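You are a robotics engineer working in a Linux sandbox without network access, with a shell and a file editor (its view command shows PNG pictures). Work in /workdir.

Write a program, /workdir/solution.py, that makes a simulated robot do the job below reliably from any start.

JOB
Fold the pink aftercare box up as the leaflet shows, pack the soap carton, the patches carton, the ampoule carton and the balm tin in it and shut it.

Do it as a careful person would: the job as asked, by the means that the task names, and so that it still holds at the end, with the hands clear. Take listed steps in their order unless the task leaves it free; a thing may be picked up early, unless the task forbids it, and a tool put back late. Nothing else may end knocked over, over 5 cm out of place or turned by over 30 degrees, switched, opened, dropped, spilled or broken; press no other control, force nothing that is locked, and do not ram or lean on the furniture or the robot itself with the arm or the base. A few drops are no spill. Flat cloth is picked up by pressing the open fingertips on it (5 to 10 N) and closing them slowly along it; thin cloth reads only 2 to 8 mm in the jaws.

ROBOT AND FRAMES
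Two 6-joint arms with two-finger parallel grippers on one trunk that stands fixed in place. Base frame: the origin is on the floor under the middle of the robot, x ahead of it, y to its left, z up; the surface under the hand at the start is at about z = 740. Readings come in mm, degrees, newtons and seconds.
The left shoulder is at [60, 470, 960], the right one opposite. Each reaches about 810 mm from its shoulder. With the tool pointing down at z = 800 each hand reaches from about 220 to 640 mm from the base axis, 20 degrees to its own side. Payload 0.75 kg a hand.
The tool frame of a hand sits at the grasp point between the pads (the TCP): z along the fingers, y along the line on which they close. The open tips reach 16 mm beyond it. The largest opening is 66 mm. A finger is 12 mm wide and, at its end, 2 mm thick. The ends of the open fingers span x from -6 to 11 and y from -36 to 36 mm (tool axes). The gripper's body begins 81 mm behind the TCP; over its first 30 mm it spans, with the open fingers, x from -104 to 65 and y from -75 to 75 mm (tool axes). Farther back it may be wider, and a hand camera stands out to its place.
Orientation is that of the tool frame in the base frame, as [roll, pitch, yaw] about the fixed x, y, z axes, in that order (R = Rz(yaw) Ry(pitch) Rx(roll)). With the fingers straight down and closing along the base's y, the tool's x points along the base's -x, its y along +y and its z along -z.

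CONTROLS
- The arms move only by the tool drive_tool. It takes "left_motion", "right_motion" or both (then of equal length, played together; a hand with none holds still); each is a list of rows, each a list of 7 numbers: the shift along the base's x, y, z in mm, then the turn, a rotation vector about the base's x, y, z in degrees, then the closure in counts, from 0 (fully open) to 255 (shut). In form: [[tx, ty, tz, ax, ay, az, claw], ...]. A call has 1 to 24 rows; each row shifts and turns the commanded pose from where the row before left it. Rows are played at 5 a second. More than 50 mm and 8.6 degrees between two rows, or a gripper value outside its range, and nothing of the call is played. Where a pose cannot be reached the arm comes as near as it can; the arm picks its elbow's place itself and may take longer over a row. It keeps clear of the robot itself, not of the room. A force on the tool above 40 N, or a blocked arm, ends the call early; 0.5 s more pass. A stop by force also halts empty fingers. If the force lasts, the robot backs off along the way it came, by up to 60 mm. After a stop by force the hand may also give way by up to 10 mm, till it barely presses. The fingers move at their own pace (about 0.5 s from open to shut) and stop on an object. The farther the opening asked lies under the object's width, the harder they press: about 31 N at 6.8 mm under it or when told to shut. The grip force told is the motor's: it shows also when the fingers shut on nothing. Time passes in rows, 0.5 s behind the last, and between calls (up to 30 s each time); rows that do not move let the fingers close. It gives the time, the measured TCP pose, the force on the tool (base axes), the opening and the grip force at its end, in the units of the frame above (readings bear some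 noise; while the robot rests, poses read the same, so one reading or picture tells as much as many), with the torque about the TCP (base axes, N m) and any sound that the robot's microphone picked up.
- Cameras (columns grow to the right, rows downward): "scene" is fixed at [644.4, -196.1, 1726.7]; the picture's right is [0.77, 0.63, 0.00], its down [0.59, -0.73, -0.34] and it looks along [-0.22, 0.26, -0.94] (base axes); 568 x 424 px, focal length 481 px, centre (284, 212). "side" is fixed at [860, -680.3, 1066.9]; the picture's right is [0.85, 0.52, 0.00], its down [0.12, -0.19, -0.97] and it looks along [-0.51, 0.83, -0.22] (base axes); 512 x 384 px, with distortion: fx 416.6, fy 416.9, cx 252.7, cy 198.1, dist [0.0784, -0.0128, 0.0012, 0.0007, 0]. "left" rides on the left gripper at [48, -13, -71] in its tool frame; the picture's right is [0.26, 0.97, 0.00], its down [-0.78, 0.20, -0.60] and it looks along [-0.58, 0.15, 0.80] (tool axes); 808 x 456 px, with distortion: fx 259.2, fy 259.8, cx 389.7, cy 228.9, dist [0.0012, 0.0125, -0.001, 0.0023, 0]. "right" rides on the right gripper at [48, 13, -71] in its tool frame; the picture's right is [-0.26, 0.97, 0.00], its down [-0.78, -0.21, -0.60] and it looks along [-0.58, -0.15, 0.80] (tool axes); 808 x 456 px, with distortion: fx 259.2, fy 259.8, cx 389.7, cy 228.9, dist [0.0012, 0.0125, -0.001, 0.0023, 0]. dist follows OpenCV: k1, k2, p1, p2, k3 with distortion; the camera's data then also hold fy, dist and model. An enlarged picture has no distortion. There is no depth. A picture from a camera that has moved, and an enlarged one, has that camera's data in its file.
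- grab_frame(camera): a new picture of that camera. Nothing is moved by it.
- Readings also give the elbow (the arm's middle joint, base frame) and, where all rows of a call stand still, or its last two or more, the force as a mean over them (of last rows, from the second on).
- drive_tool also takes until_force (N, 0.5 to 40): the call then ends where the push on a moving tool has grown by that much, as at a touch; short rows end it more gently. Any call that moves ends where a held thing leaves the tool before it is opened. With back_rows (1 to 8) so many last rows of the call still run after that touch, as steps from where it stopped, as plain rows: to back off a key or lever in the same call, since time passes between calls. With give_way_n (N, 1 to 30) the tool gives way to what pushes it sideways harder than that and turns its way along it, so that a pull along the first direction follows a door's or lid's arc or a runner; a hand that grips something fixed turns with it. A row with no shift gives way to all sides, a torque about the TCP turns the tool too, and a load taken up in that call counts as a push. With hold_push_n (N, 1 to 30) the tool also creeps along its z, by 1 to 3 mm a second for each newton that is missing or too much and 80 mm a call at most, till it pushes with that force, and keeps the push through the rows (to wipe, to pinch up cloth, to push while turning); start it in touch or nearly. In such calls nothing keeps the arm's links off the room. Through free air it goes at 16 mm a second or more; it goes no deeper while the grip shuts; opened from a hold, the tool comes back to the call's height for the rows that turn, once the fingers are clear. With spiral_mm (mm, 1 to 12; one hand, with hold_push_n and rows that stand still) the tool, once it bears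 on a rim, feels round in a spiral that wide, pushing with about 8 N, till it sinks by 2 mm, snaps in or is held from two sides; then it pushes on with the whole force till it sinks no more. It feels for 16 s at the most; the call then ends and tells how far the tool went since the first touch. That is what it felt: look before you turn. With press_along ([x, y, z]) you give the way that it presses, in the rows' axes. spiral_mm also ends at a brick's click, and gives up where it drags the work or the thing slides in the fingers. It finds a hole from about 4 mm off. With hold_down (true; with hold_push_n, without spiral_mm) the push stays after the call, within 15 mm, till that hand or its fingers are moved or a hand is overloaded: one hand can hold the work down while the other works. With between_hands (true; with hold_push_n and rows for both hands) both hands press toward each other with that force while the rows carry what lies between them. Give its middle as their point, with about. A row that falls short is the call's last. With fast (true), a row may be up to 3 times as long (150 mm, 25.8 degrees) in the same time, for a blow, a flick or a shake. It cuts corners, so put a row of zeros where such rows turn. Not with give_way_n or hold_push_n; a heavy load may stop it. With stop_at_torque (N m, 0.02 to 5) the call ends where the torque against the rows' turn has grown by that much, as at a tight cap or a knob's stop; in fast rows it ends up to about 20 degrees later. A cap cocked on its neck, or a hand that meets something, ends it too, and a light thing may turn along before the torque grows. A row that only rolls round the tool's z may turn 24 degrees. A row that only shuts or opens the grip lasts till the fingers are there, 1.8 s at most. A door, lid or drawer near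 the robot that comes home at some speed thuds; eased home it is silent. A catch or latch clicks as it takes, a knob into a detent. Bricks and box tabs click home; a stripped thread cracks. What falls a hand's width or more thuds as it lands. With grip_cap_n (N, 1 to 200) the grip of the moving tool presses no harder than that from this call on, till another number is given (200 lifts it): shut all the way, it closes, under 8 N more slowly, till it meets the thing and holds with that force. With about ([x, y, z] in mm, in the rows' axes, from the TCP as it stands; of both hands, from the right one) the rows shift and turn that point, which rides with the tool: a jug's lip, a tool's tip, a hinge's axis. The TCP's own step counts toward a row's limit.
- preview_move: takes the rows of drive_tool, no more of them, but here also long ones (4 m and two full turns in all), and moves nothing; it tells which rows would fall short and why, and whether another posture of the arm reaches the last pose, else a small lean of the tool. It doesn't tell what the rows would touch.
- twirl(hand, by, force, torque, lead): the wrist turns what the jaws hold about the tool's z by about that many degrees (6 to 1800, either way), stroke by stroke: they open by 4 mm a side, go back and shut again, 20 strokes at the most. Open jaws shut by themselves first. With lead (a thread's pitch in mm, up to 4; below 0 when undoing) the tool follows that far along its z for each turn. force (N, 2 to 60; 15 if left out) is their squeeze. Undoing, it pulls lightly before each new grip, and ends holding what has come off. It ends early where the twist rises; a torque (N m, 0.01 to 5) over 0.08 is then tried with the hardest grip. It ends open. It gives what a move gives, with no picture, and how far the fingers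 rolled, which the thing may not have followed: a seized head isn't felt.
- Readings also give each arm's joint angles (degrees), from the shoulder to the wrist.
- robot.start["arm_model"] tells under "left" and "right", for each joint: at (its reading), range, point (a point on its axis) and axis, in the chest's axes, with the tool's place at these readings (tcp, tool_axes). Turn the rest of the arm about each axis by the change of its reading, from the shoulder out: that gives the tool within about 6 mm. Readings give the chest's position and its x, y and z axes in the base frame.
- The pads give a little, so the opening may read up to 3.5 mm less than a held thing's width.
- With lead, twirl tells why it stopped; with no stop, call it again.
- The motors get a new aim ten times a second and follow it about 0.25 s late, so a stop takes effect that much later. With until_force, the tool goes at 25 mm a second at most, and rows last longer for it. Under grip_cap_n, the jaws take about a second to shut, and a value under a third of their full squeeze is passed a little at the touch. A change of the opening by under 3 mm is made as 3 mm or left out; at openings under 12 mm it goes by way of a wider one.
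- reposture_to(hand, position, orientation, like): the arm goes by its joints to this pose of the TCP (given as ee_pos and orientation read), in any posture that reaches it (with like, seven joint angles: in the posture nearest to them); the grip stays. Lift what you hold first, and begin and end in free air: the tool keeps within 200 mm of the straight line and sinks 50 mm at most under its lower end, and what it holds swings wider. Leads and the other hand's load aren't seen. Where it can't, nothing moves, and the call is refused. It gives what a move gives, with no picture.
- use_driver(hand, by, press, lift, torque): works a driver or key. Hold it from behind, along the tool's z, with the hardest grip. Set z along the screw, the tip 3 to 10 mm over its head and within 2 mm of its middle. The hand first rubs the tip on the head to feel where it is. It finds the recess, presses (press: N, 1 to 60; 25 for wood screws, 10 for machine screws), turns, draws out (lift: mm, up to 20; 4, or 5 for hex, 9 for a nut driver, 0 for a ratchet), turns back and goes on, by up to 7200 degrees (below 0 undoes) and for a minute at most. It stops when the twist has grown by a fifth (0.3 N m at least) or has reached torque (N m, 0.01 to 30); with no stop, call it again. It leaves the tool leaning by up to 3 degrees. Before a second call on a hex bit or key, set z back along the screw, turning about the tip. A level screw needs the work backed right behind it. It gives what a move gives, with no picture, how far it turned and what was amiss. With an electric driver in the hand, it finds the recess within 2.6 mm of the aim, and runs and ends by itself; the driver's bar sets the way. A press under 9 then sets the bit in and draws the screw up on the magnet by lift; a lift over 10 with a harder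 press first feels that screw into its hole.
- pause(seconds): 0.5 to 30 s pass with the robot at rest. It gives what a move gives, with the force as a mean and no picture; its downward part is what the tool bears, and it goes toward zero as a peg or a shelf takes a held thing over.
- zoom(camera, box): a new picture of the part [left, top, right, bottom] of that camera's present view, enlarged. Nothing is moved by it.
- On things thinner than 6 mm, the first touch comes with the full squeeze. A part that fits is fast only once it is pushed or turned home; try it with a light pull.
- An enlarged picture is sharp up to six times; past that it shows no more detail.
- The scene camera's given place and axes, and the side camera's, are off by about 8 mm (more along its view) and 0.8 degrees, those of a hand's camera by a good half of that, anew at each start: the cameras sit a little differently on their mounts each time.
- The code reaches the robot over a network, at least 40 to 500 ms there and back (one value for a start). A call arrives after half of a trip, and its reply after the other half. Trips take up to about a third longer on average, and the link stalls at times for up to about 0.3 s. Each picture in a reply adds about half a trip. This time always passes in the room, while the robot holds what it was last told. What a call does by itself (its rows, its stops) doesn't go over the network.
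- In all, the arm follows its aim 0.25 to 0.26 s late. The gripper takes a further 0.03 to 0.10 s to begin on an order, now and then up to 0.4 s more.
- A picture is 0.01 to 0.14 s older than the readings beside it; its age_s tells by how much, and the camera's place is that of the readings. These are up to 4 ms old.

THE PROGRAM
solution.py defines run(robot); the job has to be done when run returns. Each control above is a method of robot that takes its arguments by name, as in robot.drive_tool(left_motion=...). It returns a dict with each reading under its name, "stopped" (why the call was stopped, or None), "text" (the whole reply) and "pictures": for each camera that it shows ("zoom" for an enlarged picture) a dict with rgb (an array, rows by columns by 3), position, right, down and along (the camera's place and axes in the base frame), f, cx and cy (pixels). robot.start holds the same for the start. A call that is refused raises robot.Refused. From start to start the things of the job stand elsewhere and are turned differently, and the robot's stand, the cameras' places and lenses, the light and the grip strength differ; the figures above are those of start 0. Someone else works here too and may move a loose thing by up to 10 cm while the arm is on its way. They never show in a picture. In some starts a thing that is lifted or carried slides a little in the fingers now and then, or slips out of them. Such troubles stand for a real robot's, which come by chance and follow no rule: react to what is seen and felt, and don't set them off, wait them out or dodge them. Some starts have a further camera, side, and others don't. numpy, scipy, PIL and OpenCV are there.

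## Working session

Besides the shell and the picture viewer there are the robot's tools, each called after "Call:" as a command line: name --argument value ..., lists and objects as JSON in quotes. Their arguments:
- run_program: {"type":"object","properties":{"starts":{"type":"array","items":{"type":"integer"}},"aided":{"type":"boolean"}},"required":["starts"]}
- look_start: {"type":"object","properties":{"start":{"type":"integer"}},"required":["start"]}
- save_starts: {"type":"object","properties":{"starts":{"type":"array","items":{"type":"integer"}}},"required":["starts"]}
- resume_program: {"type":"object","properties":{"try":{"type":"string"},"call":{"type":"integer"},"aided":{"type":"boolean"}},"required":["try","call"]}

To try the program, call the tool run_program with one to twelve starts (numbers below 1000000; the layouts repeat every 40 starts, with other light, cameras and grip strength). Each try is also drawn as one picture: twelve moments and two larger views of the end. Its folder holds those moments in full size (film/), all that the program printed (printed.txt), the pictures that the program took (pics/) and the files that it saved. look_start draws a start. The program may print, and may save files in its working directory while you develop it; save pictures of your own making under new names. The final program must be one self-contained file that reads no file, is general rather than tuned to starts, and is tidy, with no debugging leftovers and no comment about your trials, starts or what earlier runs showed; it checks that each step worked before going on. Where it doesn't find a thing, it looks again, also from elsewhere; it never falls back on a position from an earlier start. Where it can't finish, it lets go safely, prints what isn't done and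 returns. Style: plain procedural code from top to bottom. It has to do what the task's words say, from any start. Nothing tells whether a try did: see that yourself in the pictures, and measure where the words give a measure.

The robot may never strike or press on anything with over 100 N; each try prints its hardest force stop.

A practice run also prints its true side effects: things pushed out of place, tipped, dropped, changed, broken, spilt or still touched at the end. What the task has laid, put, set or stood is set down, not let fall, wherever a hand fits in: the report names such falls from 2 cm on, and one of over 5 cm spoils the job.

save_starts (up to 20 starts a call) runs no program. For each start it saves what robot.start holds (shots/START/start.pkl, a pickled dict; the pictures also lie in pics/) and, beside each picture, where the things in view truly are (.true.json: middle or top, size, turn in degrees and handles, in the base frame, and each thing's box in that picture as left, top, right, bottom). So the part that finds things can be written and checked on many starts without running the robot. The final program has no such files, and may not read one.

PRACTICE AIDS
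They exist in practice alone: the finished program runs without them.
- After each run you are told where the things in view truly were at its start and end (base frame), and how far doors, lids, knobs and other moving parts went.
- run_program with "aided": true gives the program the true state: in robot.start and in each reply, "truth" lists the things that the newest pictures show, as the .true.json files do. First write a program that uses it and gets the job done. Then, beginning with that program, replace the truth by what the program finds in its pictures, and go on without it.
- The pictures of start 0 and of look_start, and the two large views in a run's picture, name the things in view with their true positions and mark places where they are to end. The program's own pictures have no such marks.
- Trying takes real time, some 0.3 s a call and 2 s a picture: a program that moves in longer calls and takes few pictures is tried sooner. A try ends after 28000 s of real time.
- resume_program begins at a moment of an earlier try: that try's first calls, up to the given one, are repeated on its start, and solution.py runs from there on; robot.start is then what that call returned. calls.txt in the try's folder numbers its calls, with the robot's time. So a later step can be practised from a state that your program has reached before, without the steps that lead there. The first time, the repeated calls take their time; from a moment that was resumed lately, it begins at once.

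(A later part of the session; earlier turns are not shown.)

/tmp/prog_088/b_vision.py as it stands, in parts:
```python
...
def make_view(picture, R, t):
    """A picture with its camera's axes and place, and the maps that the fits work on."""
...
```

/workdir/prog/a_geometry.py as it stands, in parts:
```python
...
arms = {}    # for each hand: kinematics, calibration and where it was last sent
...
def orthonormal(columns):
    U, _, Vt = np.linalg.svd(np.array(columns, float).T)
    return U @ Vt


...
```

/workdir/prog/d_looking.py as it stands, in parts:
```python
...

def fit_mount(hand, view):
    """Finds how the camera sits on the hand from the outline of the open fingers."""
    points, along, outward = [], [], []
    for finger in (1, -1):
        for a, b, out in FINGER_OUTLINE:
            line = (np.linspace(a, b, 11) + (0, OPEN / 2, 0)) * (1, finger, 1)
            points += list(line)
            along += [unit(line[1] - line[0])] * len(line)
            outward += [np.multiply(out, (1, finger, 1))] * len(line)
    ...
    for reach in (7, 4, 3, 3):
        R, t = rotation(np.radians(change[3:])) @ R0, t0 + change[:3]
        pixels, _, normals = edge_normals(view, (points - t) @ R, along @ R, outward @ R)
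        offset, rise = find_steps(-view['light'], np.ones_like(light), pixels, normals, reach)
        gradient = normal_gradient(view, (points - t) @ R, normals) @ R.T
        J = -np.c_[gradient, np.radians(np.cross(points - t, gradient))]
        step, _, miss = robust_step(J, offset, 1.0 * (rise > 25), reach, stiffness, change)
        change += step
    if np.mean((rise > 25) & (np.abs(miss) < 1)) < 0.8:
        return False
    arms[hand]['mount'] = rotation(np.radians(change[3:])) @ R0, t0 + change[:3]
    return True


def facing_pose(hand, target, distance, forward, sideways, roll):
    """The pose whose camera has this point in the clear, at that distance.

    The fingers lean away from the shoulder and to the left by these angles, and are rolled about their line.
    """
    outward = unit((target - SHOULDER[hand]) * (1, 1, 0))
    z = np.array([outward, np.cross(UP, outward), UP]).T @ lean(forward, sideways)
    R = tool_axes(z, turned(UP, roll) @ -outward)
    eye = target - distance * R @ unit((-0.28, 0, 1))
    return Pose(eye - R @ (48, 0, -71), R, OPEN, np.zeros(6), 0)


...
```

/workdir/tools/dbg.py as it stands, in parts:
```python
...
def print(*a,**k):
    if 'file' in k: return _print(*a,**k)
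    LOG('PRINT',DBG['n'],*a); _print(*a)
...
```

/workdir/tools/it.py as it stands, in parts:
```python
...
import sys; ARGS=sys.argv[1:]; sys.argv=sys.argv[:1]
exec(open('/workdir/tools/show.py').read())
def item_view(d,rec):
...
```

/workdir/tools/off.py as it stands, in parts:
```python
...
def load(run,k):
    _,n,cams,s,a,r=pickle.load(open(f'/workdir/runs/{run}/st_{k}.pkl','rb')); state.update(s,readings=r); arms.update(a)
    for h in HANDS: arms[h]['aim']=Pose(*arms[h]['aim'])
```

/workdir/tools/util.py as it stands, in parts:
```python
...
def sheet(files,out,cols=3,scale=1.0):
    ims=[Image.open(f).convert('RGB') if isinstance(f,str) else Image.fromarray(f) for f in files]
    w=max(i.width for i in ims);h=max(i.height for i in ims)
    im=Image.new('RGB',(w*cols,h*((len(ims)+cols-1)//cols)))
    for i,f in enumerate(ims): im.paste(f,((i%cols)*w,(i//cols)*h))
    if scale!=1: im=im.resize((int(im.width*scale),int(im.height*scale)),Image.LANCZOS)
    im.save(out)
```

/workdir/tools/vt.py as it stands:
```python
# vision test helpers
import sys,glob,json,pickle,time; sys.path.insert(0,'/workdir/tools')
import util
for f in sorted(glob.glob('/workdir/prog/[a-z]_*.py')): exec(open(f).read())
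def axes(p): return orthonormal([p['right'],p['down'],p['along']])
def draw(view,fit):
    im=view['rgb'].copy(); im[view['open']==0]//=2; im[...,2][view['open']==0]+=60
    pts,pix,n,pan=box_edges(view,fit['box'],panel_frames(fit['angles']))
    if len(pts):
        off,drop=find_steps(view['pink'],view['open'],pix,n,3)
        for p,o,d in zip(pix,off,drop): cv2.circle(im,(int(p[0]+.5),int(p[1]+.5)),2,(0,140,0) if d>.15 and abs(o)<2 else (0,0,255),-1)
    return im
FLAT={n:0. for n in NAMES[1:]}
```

```bash
cd /workdir && cat prog/b_vision.py; cat tools/show.py
```

```text
# ---------------------------------------------------------------- pictures

def to_pixels(view, points):
    """Where points given in the camera's axes show, and whether they lie within the picture."""
    depth = np.maximum(points[..., 2], 1.0)
    x, y = np.clip(points[..., 0] / depth, -3, 3), np.clip(points[..., 1] / depth, -3, 3)
    k1, k2, p1, p2, k3 = view['dist']
    r2 = x * x + y * y
    radial = 1 + r2 * (k1 + r2 * (k2 + r2 * k3))
    u = view['f'] * (x * radial + 2 * p1 * x * y + p2 * (r2 + 2 * x * x)) + view['cx']
    v = view['fy'] * (y * radial + 2 * p2 * x * y + p1 * (r2 + 2 * y * y)) + view['cy']
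    height, width = view['rgb'].shape[:2]
    inside = (points[..., 2] > 15) & (r2 < 3.6) & (u > 3) & (u < width - 4) & (v > 3) & (v < height - 4)
    return np.stack([u, v], -1), inside


def to_rays(view, pixels):
    matrix = np.array([[view['f'], 0, view['cx']], [0, view['fy'], view['cy']], [0, 0, 1]])
    xy = cv2.undistortPoints(np.asarray(pixels, float).reshape(-1, 1, 2), matrix, view['dist'])[:, 0]
    return np.c_[xy, np.ones(len(xy))]


def sample(image, pixels):
    return map_coordinates(image, [pixels[..., 1], pixels[..., 0]], order=1, mode='nearest')


def make_view(picture, R, t):
    """A picture with its camera's axes and place, and the maps that the fits work on."""
    view = dict(rgb=picture['rgb'], R=R, t=t, f=picture['f'], fy=picture.get('fy', picture['f']),
                cx=picture['cx'], cy=picture['cy'], dist=np.array(picture.get('dist', [0.0] * 5), float))
    smooth = cv2.GaussianBlur(picture['rgb'].astype(np.float32), (0, 0), 0.8)
    red, green, blue = np.moveaxis(smooth, 2, 0)
    view['light'] = light = smooth.max(2)
    # red clips first in a bright picture; on card and wood alike it lies a third above green
    red = np.maximum(red, green * (1 + np.clip(np.minimum(red - 246, (256 - green) / 3) / 20, 0, 0.33)) * (red > 246))
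    # about 0.7 for the card, lit or shaded, and about 0 for wood and greys
    colour = red - smooth.min(2)
    view['pink'] = np.clip((red + blue - 2 * green) / (colour + 15), 0, 0.8) * (blue < red)
    view['card'] = np.clip((view['pink'] - 0.35) / 0.15, -1, 1)
    view['open'] = np.ones_like(light)
    # the robot's own dark parts hide what is behind them
    dark = (light < 0.48 * np.percentile(light, 85)) & (cv2.blur(colour, (5, 5)) < 0.3 * light + 4)
    hide(view, cv2.morphologyEx(dark.astype(np.uint8), cv2.MORPH_OPEN, np.ones((9, 9), np.uint8)))
    # what is burnt out to white may be anything
    hide(view, cv2.morphologyEx((smooth.min(2) > 243).astype(np.uint8), cv2.MORPH_OPEN, np.ones((5, 5), np.uint8)))
    return view


def hide(view, mask):
    """Takes these pixels, and a margin round them, out of the fits."""
    view['open'] *= 1 - cv2.dilate(mask, np.ones((7, 7), np.uint8))
    view['card'] *= view['open']


def find_steps(image, valid, pixels, normals, reach):
    """Along each normal, the offset and the size of the best drop in the image within the reach."""
    s = np.arange(-reach - 1.5, reach + 1.6, 0.5)
    line = pixels[:, None] + normals[:, None] * s[:, None]
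    value, usable = sample(image, line), sample(valid, line) > 0.99
    drop = np.maximum(value[:, :-6] - value[:, 6:], 0) * (usable[:, :-6] & usable[:, 6:])
    s = s[3:-3]
    best = np.argmax(drop * (1 - 0.5 * (s / reach) ** 2), 1)
    weight = drop ** 2 * np.exp(-0.5 * ((s - s[best][:, None]) / 1.5) ** 2) + 1e-12
    return (weight * s).sum(1) / weight.sum(1), drop[np.arange(len(best)), best]


def edge_normals(view, points, along, outward):
    """Pixels of edge points (camera axes), whether they show, and the edges' normals in the picture."""
    pixels, inside = to_pixels(view, points)
    tangent = to_pixels(view, points + 0.5 * along)[0] - pixels
    normals = tangent[:, ::-1] * (1, -1) / (np.linalg.norm(tangent, axis=1)[:, None] + 1e-9)
    side = ((to_pixels(view, points + 0.5 * outward)[0] - pixels) * normals).sum(1)
    return pixels, inside, normals * np.sign(side)[:, None]


def normal_gradient(view, points, normals):
    """How far an edge shifts in the picture, across itself, per mm that its point moves."""
    pixels = to_pixels(view, points)[0]
    return np.stack([((to_pixels(view, points + 0.1 * step)[0] - pixels) * normals).sum(1) * 10
                     for step in np.eye(3)], 1)


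def robust_step(J, offset, weight, reach, stiffness, moved):
    """The step that best explains the edges' offsets, heeding outliers little, with a pull back to the start.

    Returns it with its information matrix and what is left of each offset.
    """
    step = np.zeros(len(moved))
    for k in range(5):
        heed = weight / (1 + ((offset - J @ step) / max(0.8, reach / (1 + k))) ** 2)
        information = J.T @ (J * heed[:, None]) + np.diag(stiffness)
        step = np.linalg.solve(information, J.T @ (heed * offset) - stiffness * moved)
    return step, information, offset - J @ step


# ---------------------------------------------------------------- seeing the box

def camera_in(box, view):
    return box[0].T @ view['R'], (view['t'] - box[1]) @ box[0]


def box_edges(view, box, frames):
    """The edge points at which pink should give way to something else in this view."""
    R, eye = camera_in(box, view)
    face = frames[0][EDGE_PANEL, :, 2]
    outward = np.einsum('nij,nj->ni', frames[0][EDGE_PANEL], EDGE_NORMAL)
    points = placed(frames, EDGE_PANEL, EDGE_PLACE)
    sight = eye - points
    sight /= np.linalg.norm(sight, axis=1)[:, None]
    facing = (sight * face).sum(1)
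    points = points + face * np.sign(facing)[:, None] * CARD / 2
    pixels, inside, normals = edge_normals(view, (points - eye) @ R, np.cross(face, outward) @ R, outward @ R)
    keep = inside & (np.abs(facing) > 0.12) & (sample(view['open'], pixels) > 0.99)
    # once the inner wall hangs down, it covers the front ears
    if frames[0][NAMES.index('inner wall'), 2, 1] > 0.9:
        keep &= np.array(['front ear' not in name for name in NAMES])[EDGE_PANEL]
    if not keep.any():
        return points[keep], pixels[keep], normals[keep], EDGE_PANEL[keep]
    points, pixels, normals, panel = points[keep], pixels[keep], normals[keep], EDGE_PANEL[keep]
    cut_shows = (EDGE_CUT & ((sight * outward).sum(1) > 0.4))[keep]
    within = first_hit(frames, eye, to_rays(view, pixels - 2 * normals) @ R.T)
    beyond = first_hit(frames, eye, to_rays(view, pixels + 5 * normals) @ R.T)
    keep = (within == panel) & ((beyond < 0) | cut_shows)
    return points[keep], pixels[keep], normals[keep], panel[keep]


def search_box(view, box, angles, shift, turn, unsure=()):
    """The box frame, within this shift and turn on the table, that best matches the pink.

    Panels that move with the unsure creases are left out.
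    """
    frames = panel_frames(angles)
    sure = ~MOVES_WITH[:, [NAMES.index(name) for name in unsure]].any(1)
    faces = placed(frames, FACE_PANEL, FACE_PLACE)[sure[FACE_PANEL]]
    rim = placed(frames, EDGE_PANEL, EDGE_PLACE + 6 * EDGE_NORMAL)[sure[EDGE_PANEL]][::2]
    centre = faces.mean(0) * (1, 1, 0)
    for step, thin in ((12, 3), (5, 1), (2, 1)):
        R, eye = camera_in(box, view)
        clear = rim[first_hit(frames, eye, rim - eye) < 0]
        points = np.vstack([faces, clear])[::thin]
        sign = np.r_[np.ones(len(faces)), -np.ones(len(clear))][::thin]
        card = cv2.GaussianBlur(view['card'], (0, 0), step / 3)
        offsets = np.arange(-(shift // step), shift // step + 1) * step
        shifts = np.array([(x, y, 0) for x in offsets for y in offsets], float)
        best = (-np.inf, None, None)
        for yaw in np.arange(-(turn // (step / 2.5)), turn // (step / 2.5) + 1) * step / 2.5:
            moved = (points - centre) @ turned(UP, yaw).T + centre
            pixels, inside = to_pixels(view, ((moved - eye) @ R)[None] + (shifts @ R)[:, None])
            pixels = (pixels * inside[..., None] + 0.5).astype(int)
            match = card[pixels[..., 1], pixels[..., 0]] * inside * sign
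            score = np.where(match < 0, 3 * match, match).sum(1)
            score -= 0.3 * np.minimum(np.linalg.norm(shifts, axis=1) + 2.5 * abs(yaw), 30) / thin
            if score.max() > best[0]:
                best = (score.max(), yaw, shifts[score.argmax()])
        spin = turned(UP, best[1])
        box = (box[0] @ spin, box[1] + box[0] @ (best[2] + centre - spin @ centre))
        shift, turn = step + 3, step / 2.5 + 1.3
    return box


def pink_covered(view, box, frames):
    """How many points of a coarse grid in the picture the card would cover that are pink, less those that are not."""
    if 'grid' not in view:
        height, width = view['card'].shape
        v, u = np.mgrid[4:height:7, 4:width:7].reshape(2, -1)
        known = view['open'][v, u] > 0
        view['grid'] = to_rays(view, np.c_[u, v][known]), view['card'][v, u][known]
    rays, card = view['grid']
    R, eye = camera_in(box, view)
    return card[first_hit(frames, eye, rays @ R.T) >= 0].sum()


def fit_box(view, box, angles, doubt, sway):
    """Fits the box frame and the creases to the card's edges.

    doubt gives the spread of each crease that may be fitted, sway that of the frame's height and tilt.
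    Returns the frame, the angles, their spreads and the number and share of the edge points found.
    """
    names = list(doubt)
    index = [NAMES.index(name) for name in names]
    angles, (R, t) = dict(angles), box
    stiffness = 1 / np.array([8, 8, sway[0], sway[1], sway[1], 3] + [doubt[name] for name in names]) ** 2
    moved = np.zeros(len(stiffness))
    for reach in (20, 14, 9, 6, 4, 3, 3) if sway[0] > 5 else (10, 7, 4, 3, 3):
        frames = panel_frames(angles)
        points, pixels, normals, panel = box_edges(view, (R, t), frames)
        if len(points) < 10:
            return dict(box=(R, t), angles=angles, spread=dict(doubt), found=0, share=0.0, sure=np.inf, score=-np.inf)
        offset, drop = find_steps(view['pink'], view['open'], pixels, normals, reach)
        R_camera, eye = camera_in((R, t), view)
        gradient = normal_gradient(view, (points - eye) @ R_camera, normals) @ R_camera.T
        columns = [gradient, np.radians(np.cross(points, gradient))]
        for name, j in zip(names, index):
            lever = points - frames[0][j] @ [*PANELS[name][1], 0] - frames[1][j]
            swing = np.cross(frames[0][j] @ CREASE_AXIS[name], lever)
            columns.append((np.radians((swing * gradient).sum(1)) * MOVES_WITH[panel, j])[:, None])
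        step, information, miss = robust_step(np.hstack(columns), offset, 0.25 * (drop > 0.15), reach, stiffness, moved)
        moved += step
        R, t = R @ rotation(np.radians(step[3:6])), t + R @ step[:3]
        for name, change in zip(names, step[6:]):
            angles[name] += change
    covariance = np.linalg.inv(information)
    spread = np.sqrt(np.diag(covariance))
    found = (drop > 0.15) & (np.abs(miss) < 2)
    score = (np.where(found, 1 - 0.25 * miss ** 2, -1).sum() + pink_covered(view, (R, t), panel_frames(angles))
             - 0.5 * stiffness @ moved ** 2)
    return dict(box=(R, t), angles=angles, spread=dict(zip(names, spread[6:])), found=int(found.sum()),
                share=found.mean(), sure=max(spread[0], spread[1]), covariance=covariance[:6, :6], score=score)
# show.py run_dir n1 n2 ... : replays looks offline with the present vision code -> /tmp/a.png
exec(open('/workdir/tools/vt.py').read())
SHORT={n:''.join(w[0] for w in n.split()) for n in NAMES[1:]}; SHORT.update(lid='lid',flap='fl')
def picfile(d,n):
    calls=[int(l.split()[0]) for l in open(d+'/calls.txt') if l.split()[-1] in('grab_frame','zoom')]
    files=sorted((f for f in glob.glob(d+'/pics/*.png') if '/000_' not in f),key=lambda f:int(f.split('/')[-1].split('_')[0]))
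    return files[calls.index(n)-len(calls)]
def replay(d,rec):
    h=rec['hand']; pic=util.load(picfile(d,rec['n'])); got={}
    class Rb:
        def grab_frame(s,camera): return {'pictures':{camera:pic}}
        def pause(s,seconds): return {**rec['readings'],'text':'','stopped':None}
    state.update(clicks=0,guesses=(),robot=Rb(),readings=rec['readings'],box=rec['box'],angles=dict(rec['angles']),estimate=rec['estimate'].copy(),covariance=rec['covariance'].copy(),calibrated=rec['calibrated'])
    arms['right']=dict(holds=None); arms[h]=dict(model=rec['model'],mount=rec['mount'],holds=h=='right' and rec['readings']['right_grip_force']>4); g=globals(); sb=g['see_box']
    def spy(view,*a): got['view']=view; got.setdefault('fits',[]).append(sb(view,*a)); return got['fits'][-1]
    g['see_box']=spy; G=rec['doubt']
    if isinstance(G,dict): G=[x for k,s in G.items() for x in around(k,s)]
    rec['doubt']={k:1 for x in G for k in x}
    try: ok=look(h,G,rec['still'])
    finally: g['see_box']=sb
    fit=got['fits'][-1 if ok else 0]; T=rec['truth']; b=T.get('box'); A=fit['angles']
    err=np.array([*(state['box'][1][:2]-b['centre'][:2]),yaw_of(state['box'][0])-b['yaw']]) if b and ok else np.zeros(3)
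    line=f"{d[-11:]} {rec['n']} {h[0]} {'ok' if ok else 'FAIL'} {len(got['fits'])} {fit['found']}/{fit['share']:.2f}/{fit['sure']:.1f} err {err.round(1).tolist()} "+' '.join(f"{SHORT[k]}={A[k]:.0f}({T.get(k,np.nan):.0f})~{fit['spread'][k]:.1f}" for k in A if k in rec['doubt'] or abs(A[k]-T.get(k,A[k]))>5)
    return ok,got['view'],fit,err,line
if __name__=='__main__' and len(sys.argv)>1:
    ims=[]
    for a in sys.argv[1:]:
        if '_' in a: d='/workdir/runs/'+a; L={r['n']:r for r in pickle.load(open(d+'/looks.pkl','rb'))}; continue
        ok,v,fit,err,line=replay(d,L[int(a)]); print(line); ims.append(draw(v,fit))
    util.sheet(ims,'/tmp/a.png',2 if len(ims)<5 else 3,1.0 if len(ims)<5 else 0.66)
```

```bash
cd /workdir && cat tools/vt.py | head -40; cat > tools/mount.py <<'EOF'
# mount.py : fit_mount on the first pictures of runs (000_left/right start pictures or calibration views)
import sys; A=sys.argv[1:]; sys.argv=sys.argv[:1]
exec(open('/workdir/tools/show.py').read())
import inspect
src=open('/workdir/prog/d_looking.py').read(); src=src[src.index('def fit_mount'):src.index('def facing_pose')]
src=src.replace("    if np.mean(","    globals().update(LOC=dict(locals()))\n    if np.mean(")
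exec(src)
def one(f):
    hand='left' if 'left' in f.split('/')[-1] else 'right'; side=1 if hand=='left' else -1
    arms[hand]={'mount':(orthonormal([(0.256 * side, 0.9667, 0), (-0.7757, 0.2053 * side, -0.5968),(-0.5769, 0.1527 * side, 0.8024)]), np.array([48, -12.4 * side, -71.0]))}
    v=make_view(util.load(f),np.eye(3),np.zeros(3)); ok=fit_mount(hand,v); L=LOC
    return ok,v,L
if __name__=='__main__' and A:
    ims=[]
    for f in A:
        ok,v,L=one(f); good=(L['rise']>25)&(abs(L['miss'])<1)
        print(f[-14:],ok,L['change'].round(1),'share',good.mean().round(2),good.reshape(6,-1).sum(1),'rise',(L['rise']>25).reshape(6,-1).sum(1))
        im=cv2.resize(v['rgb'],None,fx=2,fy=2)
        for p,g in zip(L['pixels'],good): cv2.circle(im,tuple(int(x) for x in 2*p+1),2,(0,255,0) if g else (255,0,0),-1)
        ims.append(im[350:,200:1400])
    util.sheet(ims[:2],'/tmp/a.png',1,1.0)
EOF
python tools/mount.py $(ls runs/094_start73/pics/0[0-3]*_right.png | tail -4) runs/094_start73/pics/000_right.png
```

```text
# vision test helpers
import sys,glob,json,pickle,time; sys.path.insert(0,'/workdir/tools')
import util
for f in sorted(glob.glob('/workdir/prog/[a-z]_*.py')): exec(open(f).read())
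def axes(p): return orthonormal([p['right'],p['down'],p['along']])
def draw(view,fit):
    im=view['rgb'].copy(); im[view['open']==0]//=2; im[...,2][view['open']==0]+=60
    pts,pix,n,pan=box_edges(view,fit['box'],panel_frames(fit['angles']))
    if len(pts):
        off,drop=find_steps(view['pink'],view['open'],pix,n,3)
        for p,o,d in zip(pix,off,drop): cv2.circle(im,(int(p[0]+.5),int(p[1]+.5)),2,(0,140,0) if d>.15 and abs(o)<2 else (0,0,255),-1)
    return im
FLAT={n:0. for n in NAMES[1:]}
/000_right.png True [-6.6 -3.4  7.5 -0.1  0.   0.1] share 0.97 [ 9 11 11 11 11 11] rise [10 11 11 11 11 11]
/038_right.png False [-6.6 -3.4  7.5 -0.1  0.   0.1] share 0.77 [ 5 11  2 11 11 11] rise [ 5 11  2 11 11 11]
/000_right.png True [-6.6 -3.4  7.5 -0.1  0.   0.1] share 0.97 [ 9 11 11 11 11 11] rise [10 11 11 11 11 11]
```

View /tmp/a.png

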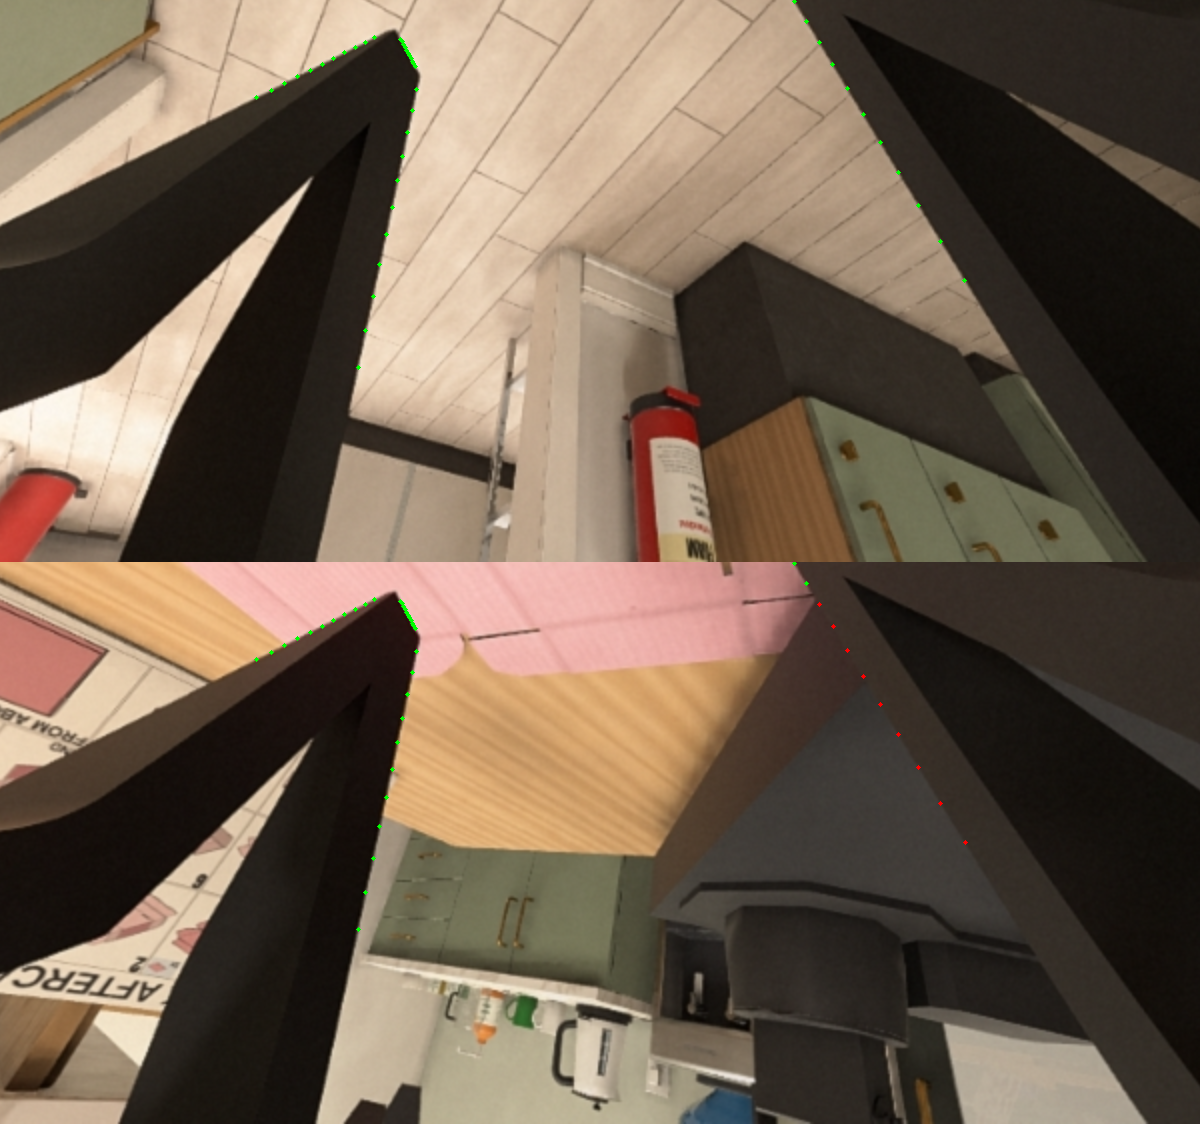

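```bash
cd /workdir && cat > /tmp/m2.py <<'EOF'
import sys; sys.argv=sys.argv[:1]
exec(open('/workdir/tools/mount.py').read())
for d in sorted(glob.glob('/workdir/runs/09[24]_*')+glob.glob('/workdir/runs/089_*')):
    out=[]
    for h in ('left','right'):
        fs=sorted((f for f in glob.glob(d+f'/pics/*_{h}.png')),key=lambda f:int(f.split('/')[-1].split('_')[0]))
        fs=[f for f in fs if int(f.split('/')[-1].split('_')[0])<62][:5]
        R=[]
        for f in fs:
            ok,v,L=one(f); R.append((((L['rise']>25)&(abs(L['miss'])<1)).mean(),L['change'][:3].copy()))
        best=max(R,key=lambda r:r[0])[1]
        out.append(' '.join(f'{100*s:3.0f}/{np.linalg.norm(c-best):.1f}' for s,c in R))
    print(d[-3:],' | '.join(out))
EOF
python /tmp/m2.py
```

```text
t44 100/0.0 100/0.1 100/0.0 100/0.0  82/0.0 |  97/0.1  97/0.0  97/0.1  86/0.1 100/0.0
t45 100/0.0 100/0.0 100/0.0 100/0.1  83/0.2 |  97/0.1  95/0.1  95/0.1  71/0.2 100/0.0
t46 100/0.0 100/0.0 100/0.0 100/0.1  80/0.0 | 100/0.0  91/0.2  92/0.2  61/5.2  98/0.0
t47  98/0.1 100/0.0 100/0.0  98/0.1  79/0.2 |  97/0.0  91/0.3  91/0.3  64/8.3  97/0.0
t48  94/0.0 100/0.0 100/0.0 100/0.0  88/0.1 | 100/0.0  79/0.3  52/12.2  89/0.3  89/0.3
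t49 100/0.0 100/0.0 100/0.0  98/0.1  74/0.0 | 100/0.0  95/0.1  95/0.1  79/0.2 100/0.1
t50 100/0.0 100/0.0 100/0.0  98/0.0  85/0.2 |  91/0.2  94/0.0  92/0.0  73/0.2 100/0.0
t51 100/0.0 100/0.0 100/0.0  98/0.0  70/0.2 |  98/0.0  95/0.1  95/0.1  86/0.2  98/0.1
t52 100/0.0  98/0.1  98/0.0  98/0.1  73/0.1 |  97/0.1  94/0.2  94/0.2  58/4.0  98/0.0
t53  95/0.0 100/0.0 100/0.0  98/0.1  89/0.1 |  98/0.0  95/0.2  95/0.2  76/0.1 100/0.0
t54  97/0.0 100/0.0 100/0.0  97/0.0  74/0.1 |  98/0.0  92/0.1  92/0.1  71/0.1 100/0.0
t55  98/0.0 100/0.0 100/0.1 100/0.0  86/0.2 | 100/0.0  92/0.1  94/0.2  62/4.6 100/0.3
t56 100/0.0  97/0.1  97/0.1  95/0.0  86/0.1 |  98/0.2  97/0.1  97/0.1  74/0.3 100/0.0
t57  97/0.0 100/0.0 100/0.0  94/0.1  85/0.3 | 100/0.0  94/0.1  94/0.1  70/0.3  98/0.0
t58 100/0.0  98/0.1  98/0.0  97/0.1  83/0.1 |  97/0.0  91/0.1  91/0.2  44/14.0  95/0.1
t59 100/0.0 100/0.1 100/0.0  98/0.1  91/0.2 | 100/0.0  95/0.0  95/0.0  79/0.1 100/0.1
t60  97/0.0 100/0.0 100/0.0  98/0.1  79/0.1 |  98/0.1  94/0.1  94/0.1  71/0.1 100/0.0
t61 100/0.0  98/0.0  98/0.0  97/0.1  85/0.1 |  98/0.1  94/0.0  94/0.0  62/8.6 100/0.0
t62 100/0.0 100/0.0 100/0.0  95/0.0  83/0.1 |  95/0.0  89/0.2  89/0.2  59/10.6  95/0.0
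t63 100/0.0 100/0.0 100/0.0 100/0.0  85/0.0 | 100/0.0  95/0.1  95/0.1  71/0.1 100/0.1
t64  98/0.0  97/0.0  97/0.0  94/0.1  89/0.1 |  98/0.1  97/0.1  97/0.1  82/0.2 100/0.0
t65 100/0.0 100/0.0 100/0.0  95/0.0  58/0.1 |  95/0.0  92/0.0  92/0.0  62/3.6 100/0.0
t66  98/0.0 100/0.0 100/0.0  98/0.0  89/0.1 | 100/0.0  95/0.1  95/0.2  86/0.2  98/0.0
t67 100/0.0 100/0.0 100/0.0  95/0.0  80/0.0 |  98/0.0  94/0.1  94/0.1  70/0.1  98/0.0
t71 100/0.0  98/0.0  98/0.0  95/0.1  77/0.1 |  89/0.1  92/0.2  92/0.2  68/0.3  97/0.0
t72  92/0.1  98/0.0  98/0.0  92/0.1  71/0.1 | 100/0.0  94/0.0  94/0.0  65/0.2 100/0.1
t73  98/0.0  98/0.0  98/0.0  92/0.3  55/4.7 |  97/0.0  77/0.0  47/16.0 100/0.0 100/0.0
t74 100/0.0  98/0.1  98/0.0  95/0.1  67/4.7 | 100/0.0  91/0.1  91/0.1  62/10.5  98/0.1
t75  97/0.1 100/0.0 100/0.0 100/0.1  91/0.1 | 100/0.0  94/0.1  95/0.1  61/4.7 100/0.0
t76  98/0.0 100/0.0 100/0.0 100/0.1  85/0.2 |  97/0.0  97/0.1  97/0.1  76/0.1 100/0.0
t77 100/0.0 100/0.0 100/0.0 100/0.1  83/0.1 |  98/0.0  95/0.1  95/0.1  74/0.1 100/0.0
t78  98/0.0  98/0.0  98/0.0 100/0.0  74/0.0 | 100/0.0  89/0.2  89/0.2  50/7.9  98/0.1
t79  98/0.0 100/0.0 100/0.0  98/0.1  80/0.1 | 100/0.0  89/0.0  89/0.1  56/4.7  98/0.0
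t80  98/0.1  98/0.1  98/0.1 100/0.0  86/0.0 | 100/0.0  97/0.0  97/0.1  83/0.2  98/0.1
t81 100/0.0 100/0.1 100/0.2  97/0.1  83/0.1 |  98/0.1  89/0.2  89/0.2  50/8.5 100/0.0
t82 100/0.0 100/0.0 100/0.0  94/0.1  73/0.3 |  97/0.1  83/0.2  85/0.2  44/18.5  98/0.0
```

```bash
cd /workdir && sed -n '/^def end_pinch/,/^def shut_on_edge/p;/^def catch_edge/,/^def stroke_plan/p' runs/092_start64/solution.py; grep -n "end_pinch" runs/092_start64/solution.py; cat tools/ed.py; sed -n 150,200p prog/f_front.py; grep -n "fold_flat(" prog/*.py
```

```text
def end_pinch(name, inset, tilt):
    aim = arms['left']['aim']
    go(40, left=[aim._replace(load=aim.load / 2), pinch_pose(name, inset, tilt, OPEN, 8),
                 pinch_pose(name, inset, tilt, OPEN, up=8), pinch_pose(name, inset, 5, OPEN, up=8)])
    go(left=pinch_pose(name, inset, 3, OPEN, up=80))
    resync('left')


def shut_on_edge(name, inset):
def catch_edge(name, inset):
    """Lifts a flat panel by its cut edge, so far that its crease breaks."""
    span = PINCHES[name][1] + inset
    beyond = shut_on_edge(name, inset) - span
    # the tip has to stand on the narrow wall top, or else the wrong one of its two creases breaks
    if name == 'inner wall' and beyond > 3.5:
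        end_pinch(name, inset, 5)
        inset -= beyond - 1
        shut_on_edge(name, inset)
    path, tilt, rest = [pinch_pose(name, inset, 22, span - 1, PINCHES[name][4], squeeze=SHUT)], 22, 9.0
    if pinch_lean(name) == PINCHES[name][3]:
        path, tilt, rest = path + [pinch_pose(name, inset, 48, span - 5, 19, squeeze=SHUT)], 48, 26.0
    go(left=path)
    if reading('left', 'gripper_width') > span - 20:
        wait(4)
    caught = reading('left', 'gripper_width') > span - 20
    if not caught:
        go(left=pinch_pose(name, inset, tilt, path[-1].width, up=5, squeeze=SHUT))
    end_pinch(name, inset, tilt)
    state['angles'].update(creases_for(name, rest if caught else 4.0))


def stroke_plan(angle, goal, inset, length):
1099:def end_pinch(name, inset, tilt):
1124:        end_pinch(name, inset, 5)
1136:    end_pinch(name, inset, tilt)
1183:    end_pinch(name, inset, tilt)
import os
def _p(f): return '/workdir/'+f if os.path.exists('/workdir/'+f) else '/workdir/prog/'+f+'.py'*(not f.endswith('.py'))
def sub(f,a,b,n=1):
    f=_p(f); s=open(f).read(); assert s.count(a)>=1,(f,a); open(f,'w').write(s.replace(a,b) if n==0 else s.replace(a,b,n))
def between(f,a,b,new):
    f=_p(f); s=open(f).read(); i=s.index(a); j=s.index(b,i) if b else len(s); open(f,'w').write(s[:i]+new+s[j:])
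        return slanting_pose(front_point(wall, wall + hook, 4) - (0, off, 0), 50, OPEN, -1, push, back)

    hook = fold_of('inner wall')
    travel('right', at(0, 8, 130))
    go(right=at(0, 8, 30))
    go(40, right=[at(0, 8), at(0), at(0, inward=7)])
    go(40, right=[at(wall, inward=inward, lift=2) for wall, inward in ((8, 7), (18, 7), (30, 5), (42, 4), (56, 3))])
    wait(3)
    go(60, right=[at(40), at(28, 4), at(20, 12, 10), at(20, 12, 130)])
    state['angles']['front wall'] = 28.0


def roll_front():
    """The near finger raises the front wall and backs it, while the far one rolls the inner wall in over the ears.

    The wall has to stand before the hook touches the ears, or the hook drags them inward and jams on them.
    """
    def raising(wall, width=OPEN, back=0):
        push = np.interp(wall, (25, 90), (0, 4)) * (back == 0)
        return slanting_pose(wall_point(wall, 45) + 1.2 * slope(270 - wall), 57, width, -1, push * slope(90 - wall), back)

    def rolling(total, wall=85):
        tilt = np.interp(total, (140, 162, 195, 210, 255), (56, 40, 14, 4, 2))
        tip = front_point(wall, total, np.interp(total, (140, 200), (39, 36))) + slope(270 - total)
        width = ((tip - wall_point(wall, 0)) @ slope(90 - wall) + 1.2) / cosd(90 - wall - tilt)
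        push = (0, 2, -np.interp(total, (145, 225), (0, 7)))
        return slanting_pose(tip, tilt, width, 1, push)._replace(squeeze=SHUT * (total > 215))

    start = front_angles()[0] - 10
    travel('right', raising(start, back=130))
    go(right=raising(start, back=22))
    go(50, right=[raising(wall) for wall in np.linspace(start, 84, 8)])
    go(35, cap=12, right=[raising(84, 52)] * 3)
    if reading('right', 'gripper_width') > 57:
        raise Trouble('the far finger has caught on the edge of the inner wall')
    bear_down('right', [rolling(total) for total in (162, 180, 195, 210, 225, 240, 255)], 35)
    go(30, right=[wall_pose(np.clip(tip_now('right')[2], 5, 15), 4, squeeze=SHUT, least=2)] * 8)
    if not 4 < reading('right', 'gripper_width') < 22:
        raise Trouble('the doubled wall is not in the hand')


def ridge_pose(y, height, press=0):
    return pose((-72, y, height), lean(21, -13), (-0.6, -0.8, 0), push=-press * UP)


def land_on_ridge(hand, at, y):
    """Sets the shut tips on the doubled wall at this y, by the poses at(). Returns the aim that brought them there."""
    aim = y + 1
    for _ in range(3):
        go(60, **{hand: at(aim, 68)})
        go(25, **{hand: [at(aim, 56), at(aim, 54, 5)]})
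prog/e_flat.py:217:def fold_flat(name, rest, place, inset=7):
prog/e_flat.py:240:    fold_flat('left side', 85, lambda: arrange(382, 175, -32, 14))
prog/e_flat.py:244:    fold_flat('right side', 85, lambda: arrange(362, 168, -32, 16))
prog/f_front.py:238:    fold_flat('inner wall', 54, lambda: arrange(*EARS_PLACE, 26), 0.5)
prog/g_back.py:44:        fold_flat(name, 90, lambda: shift_box(*BACK_PLACE, 18))
prog/g_back.py:49:    fold_flat('flap', 52, lambda: shift_box(*BACK_PLACE, 28))
```

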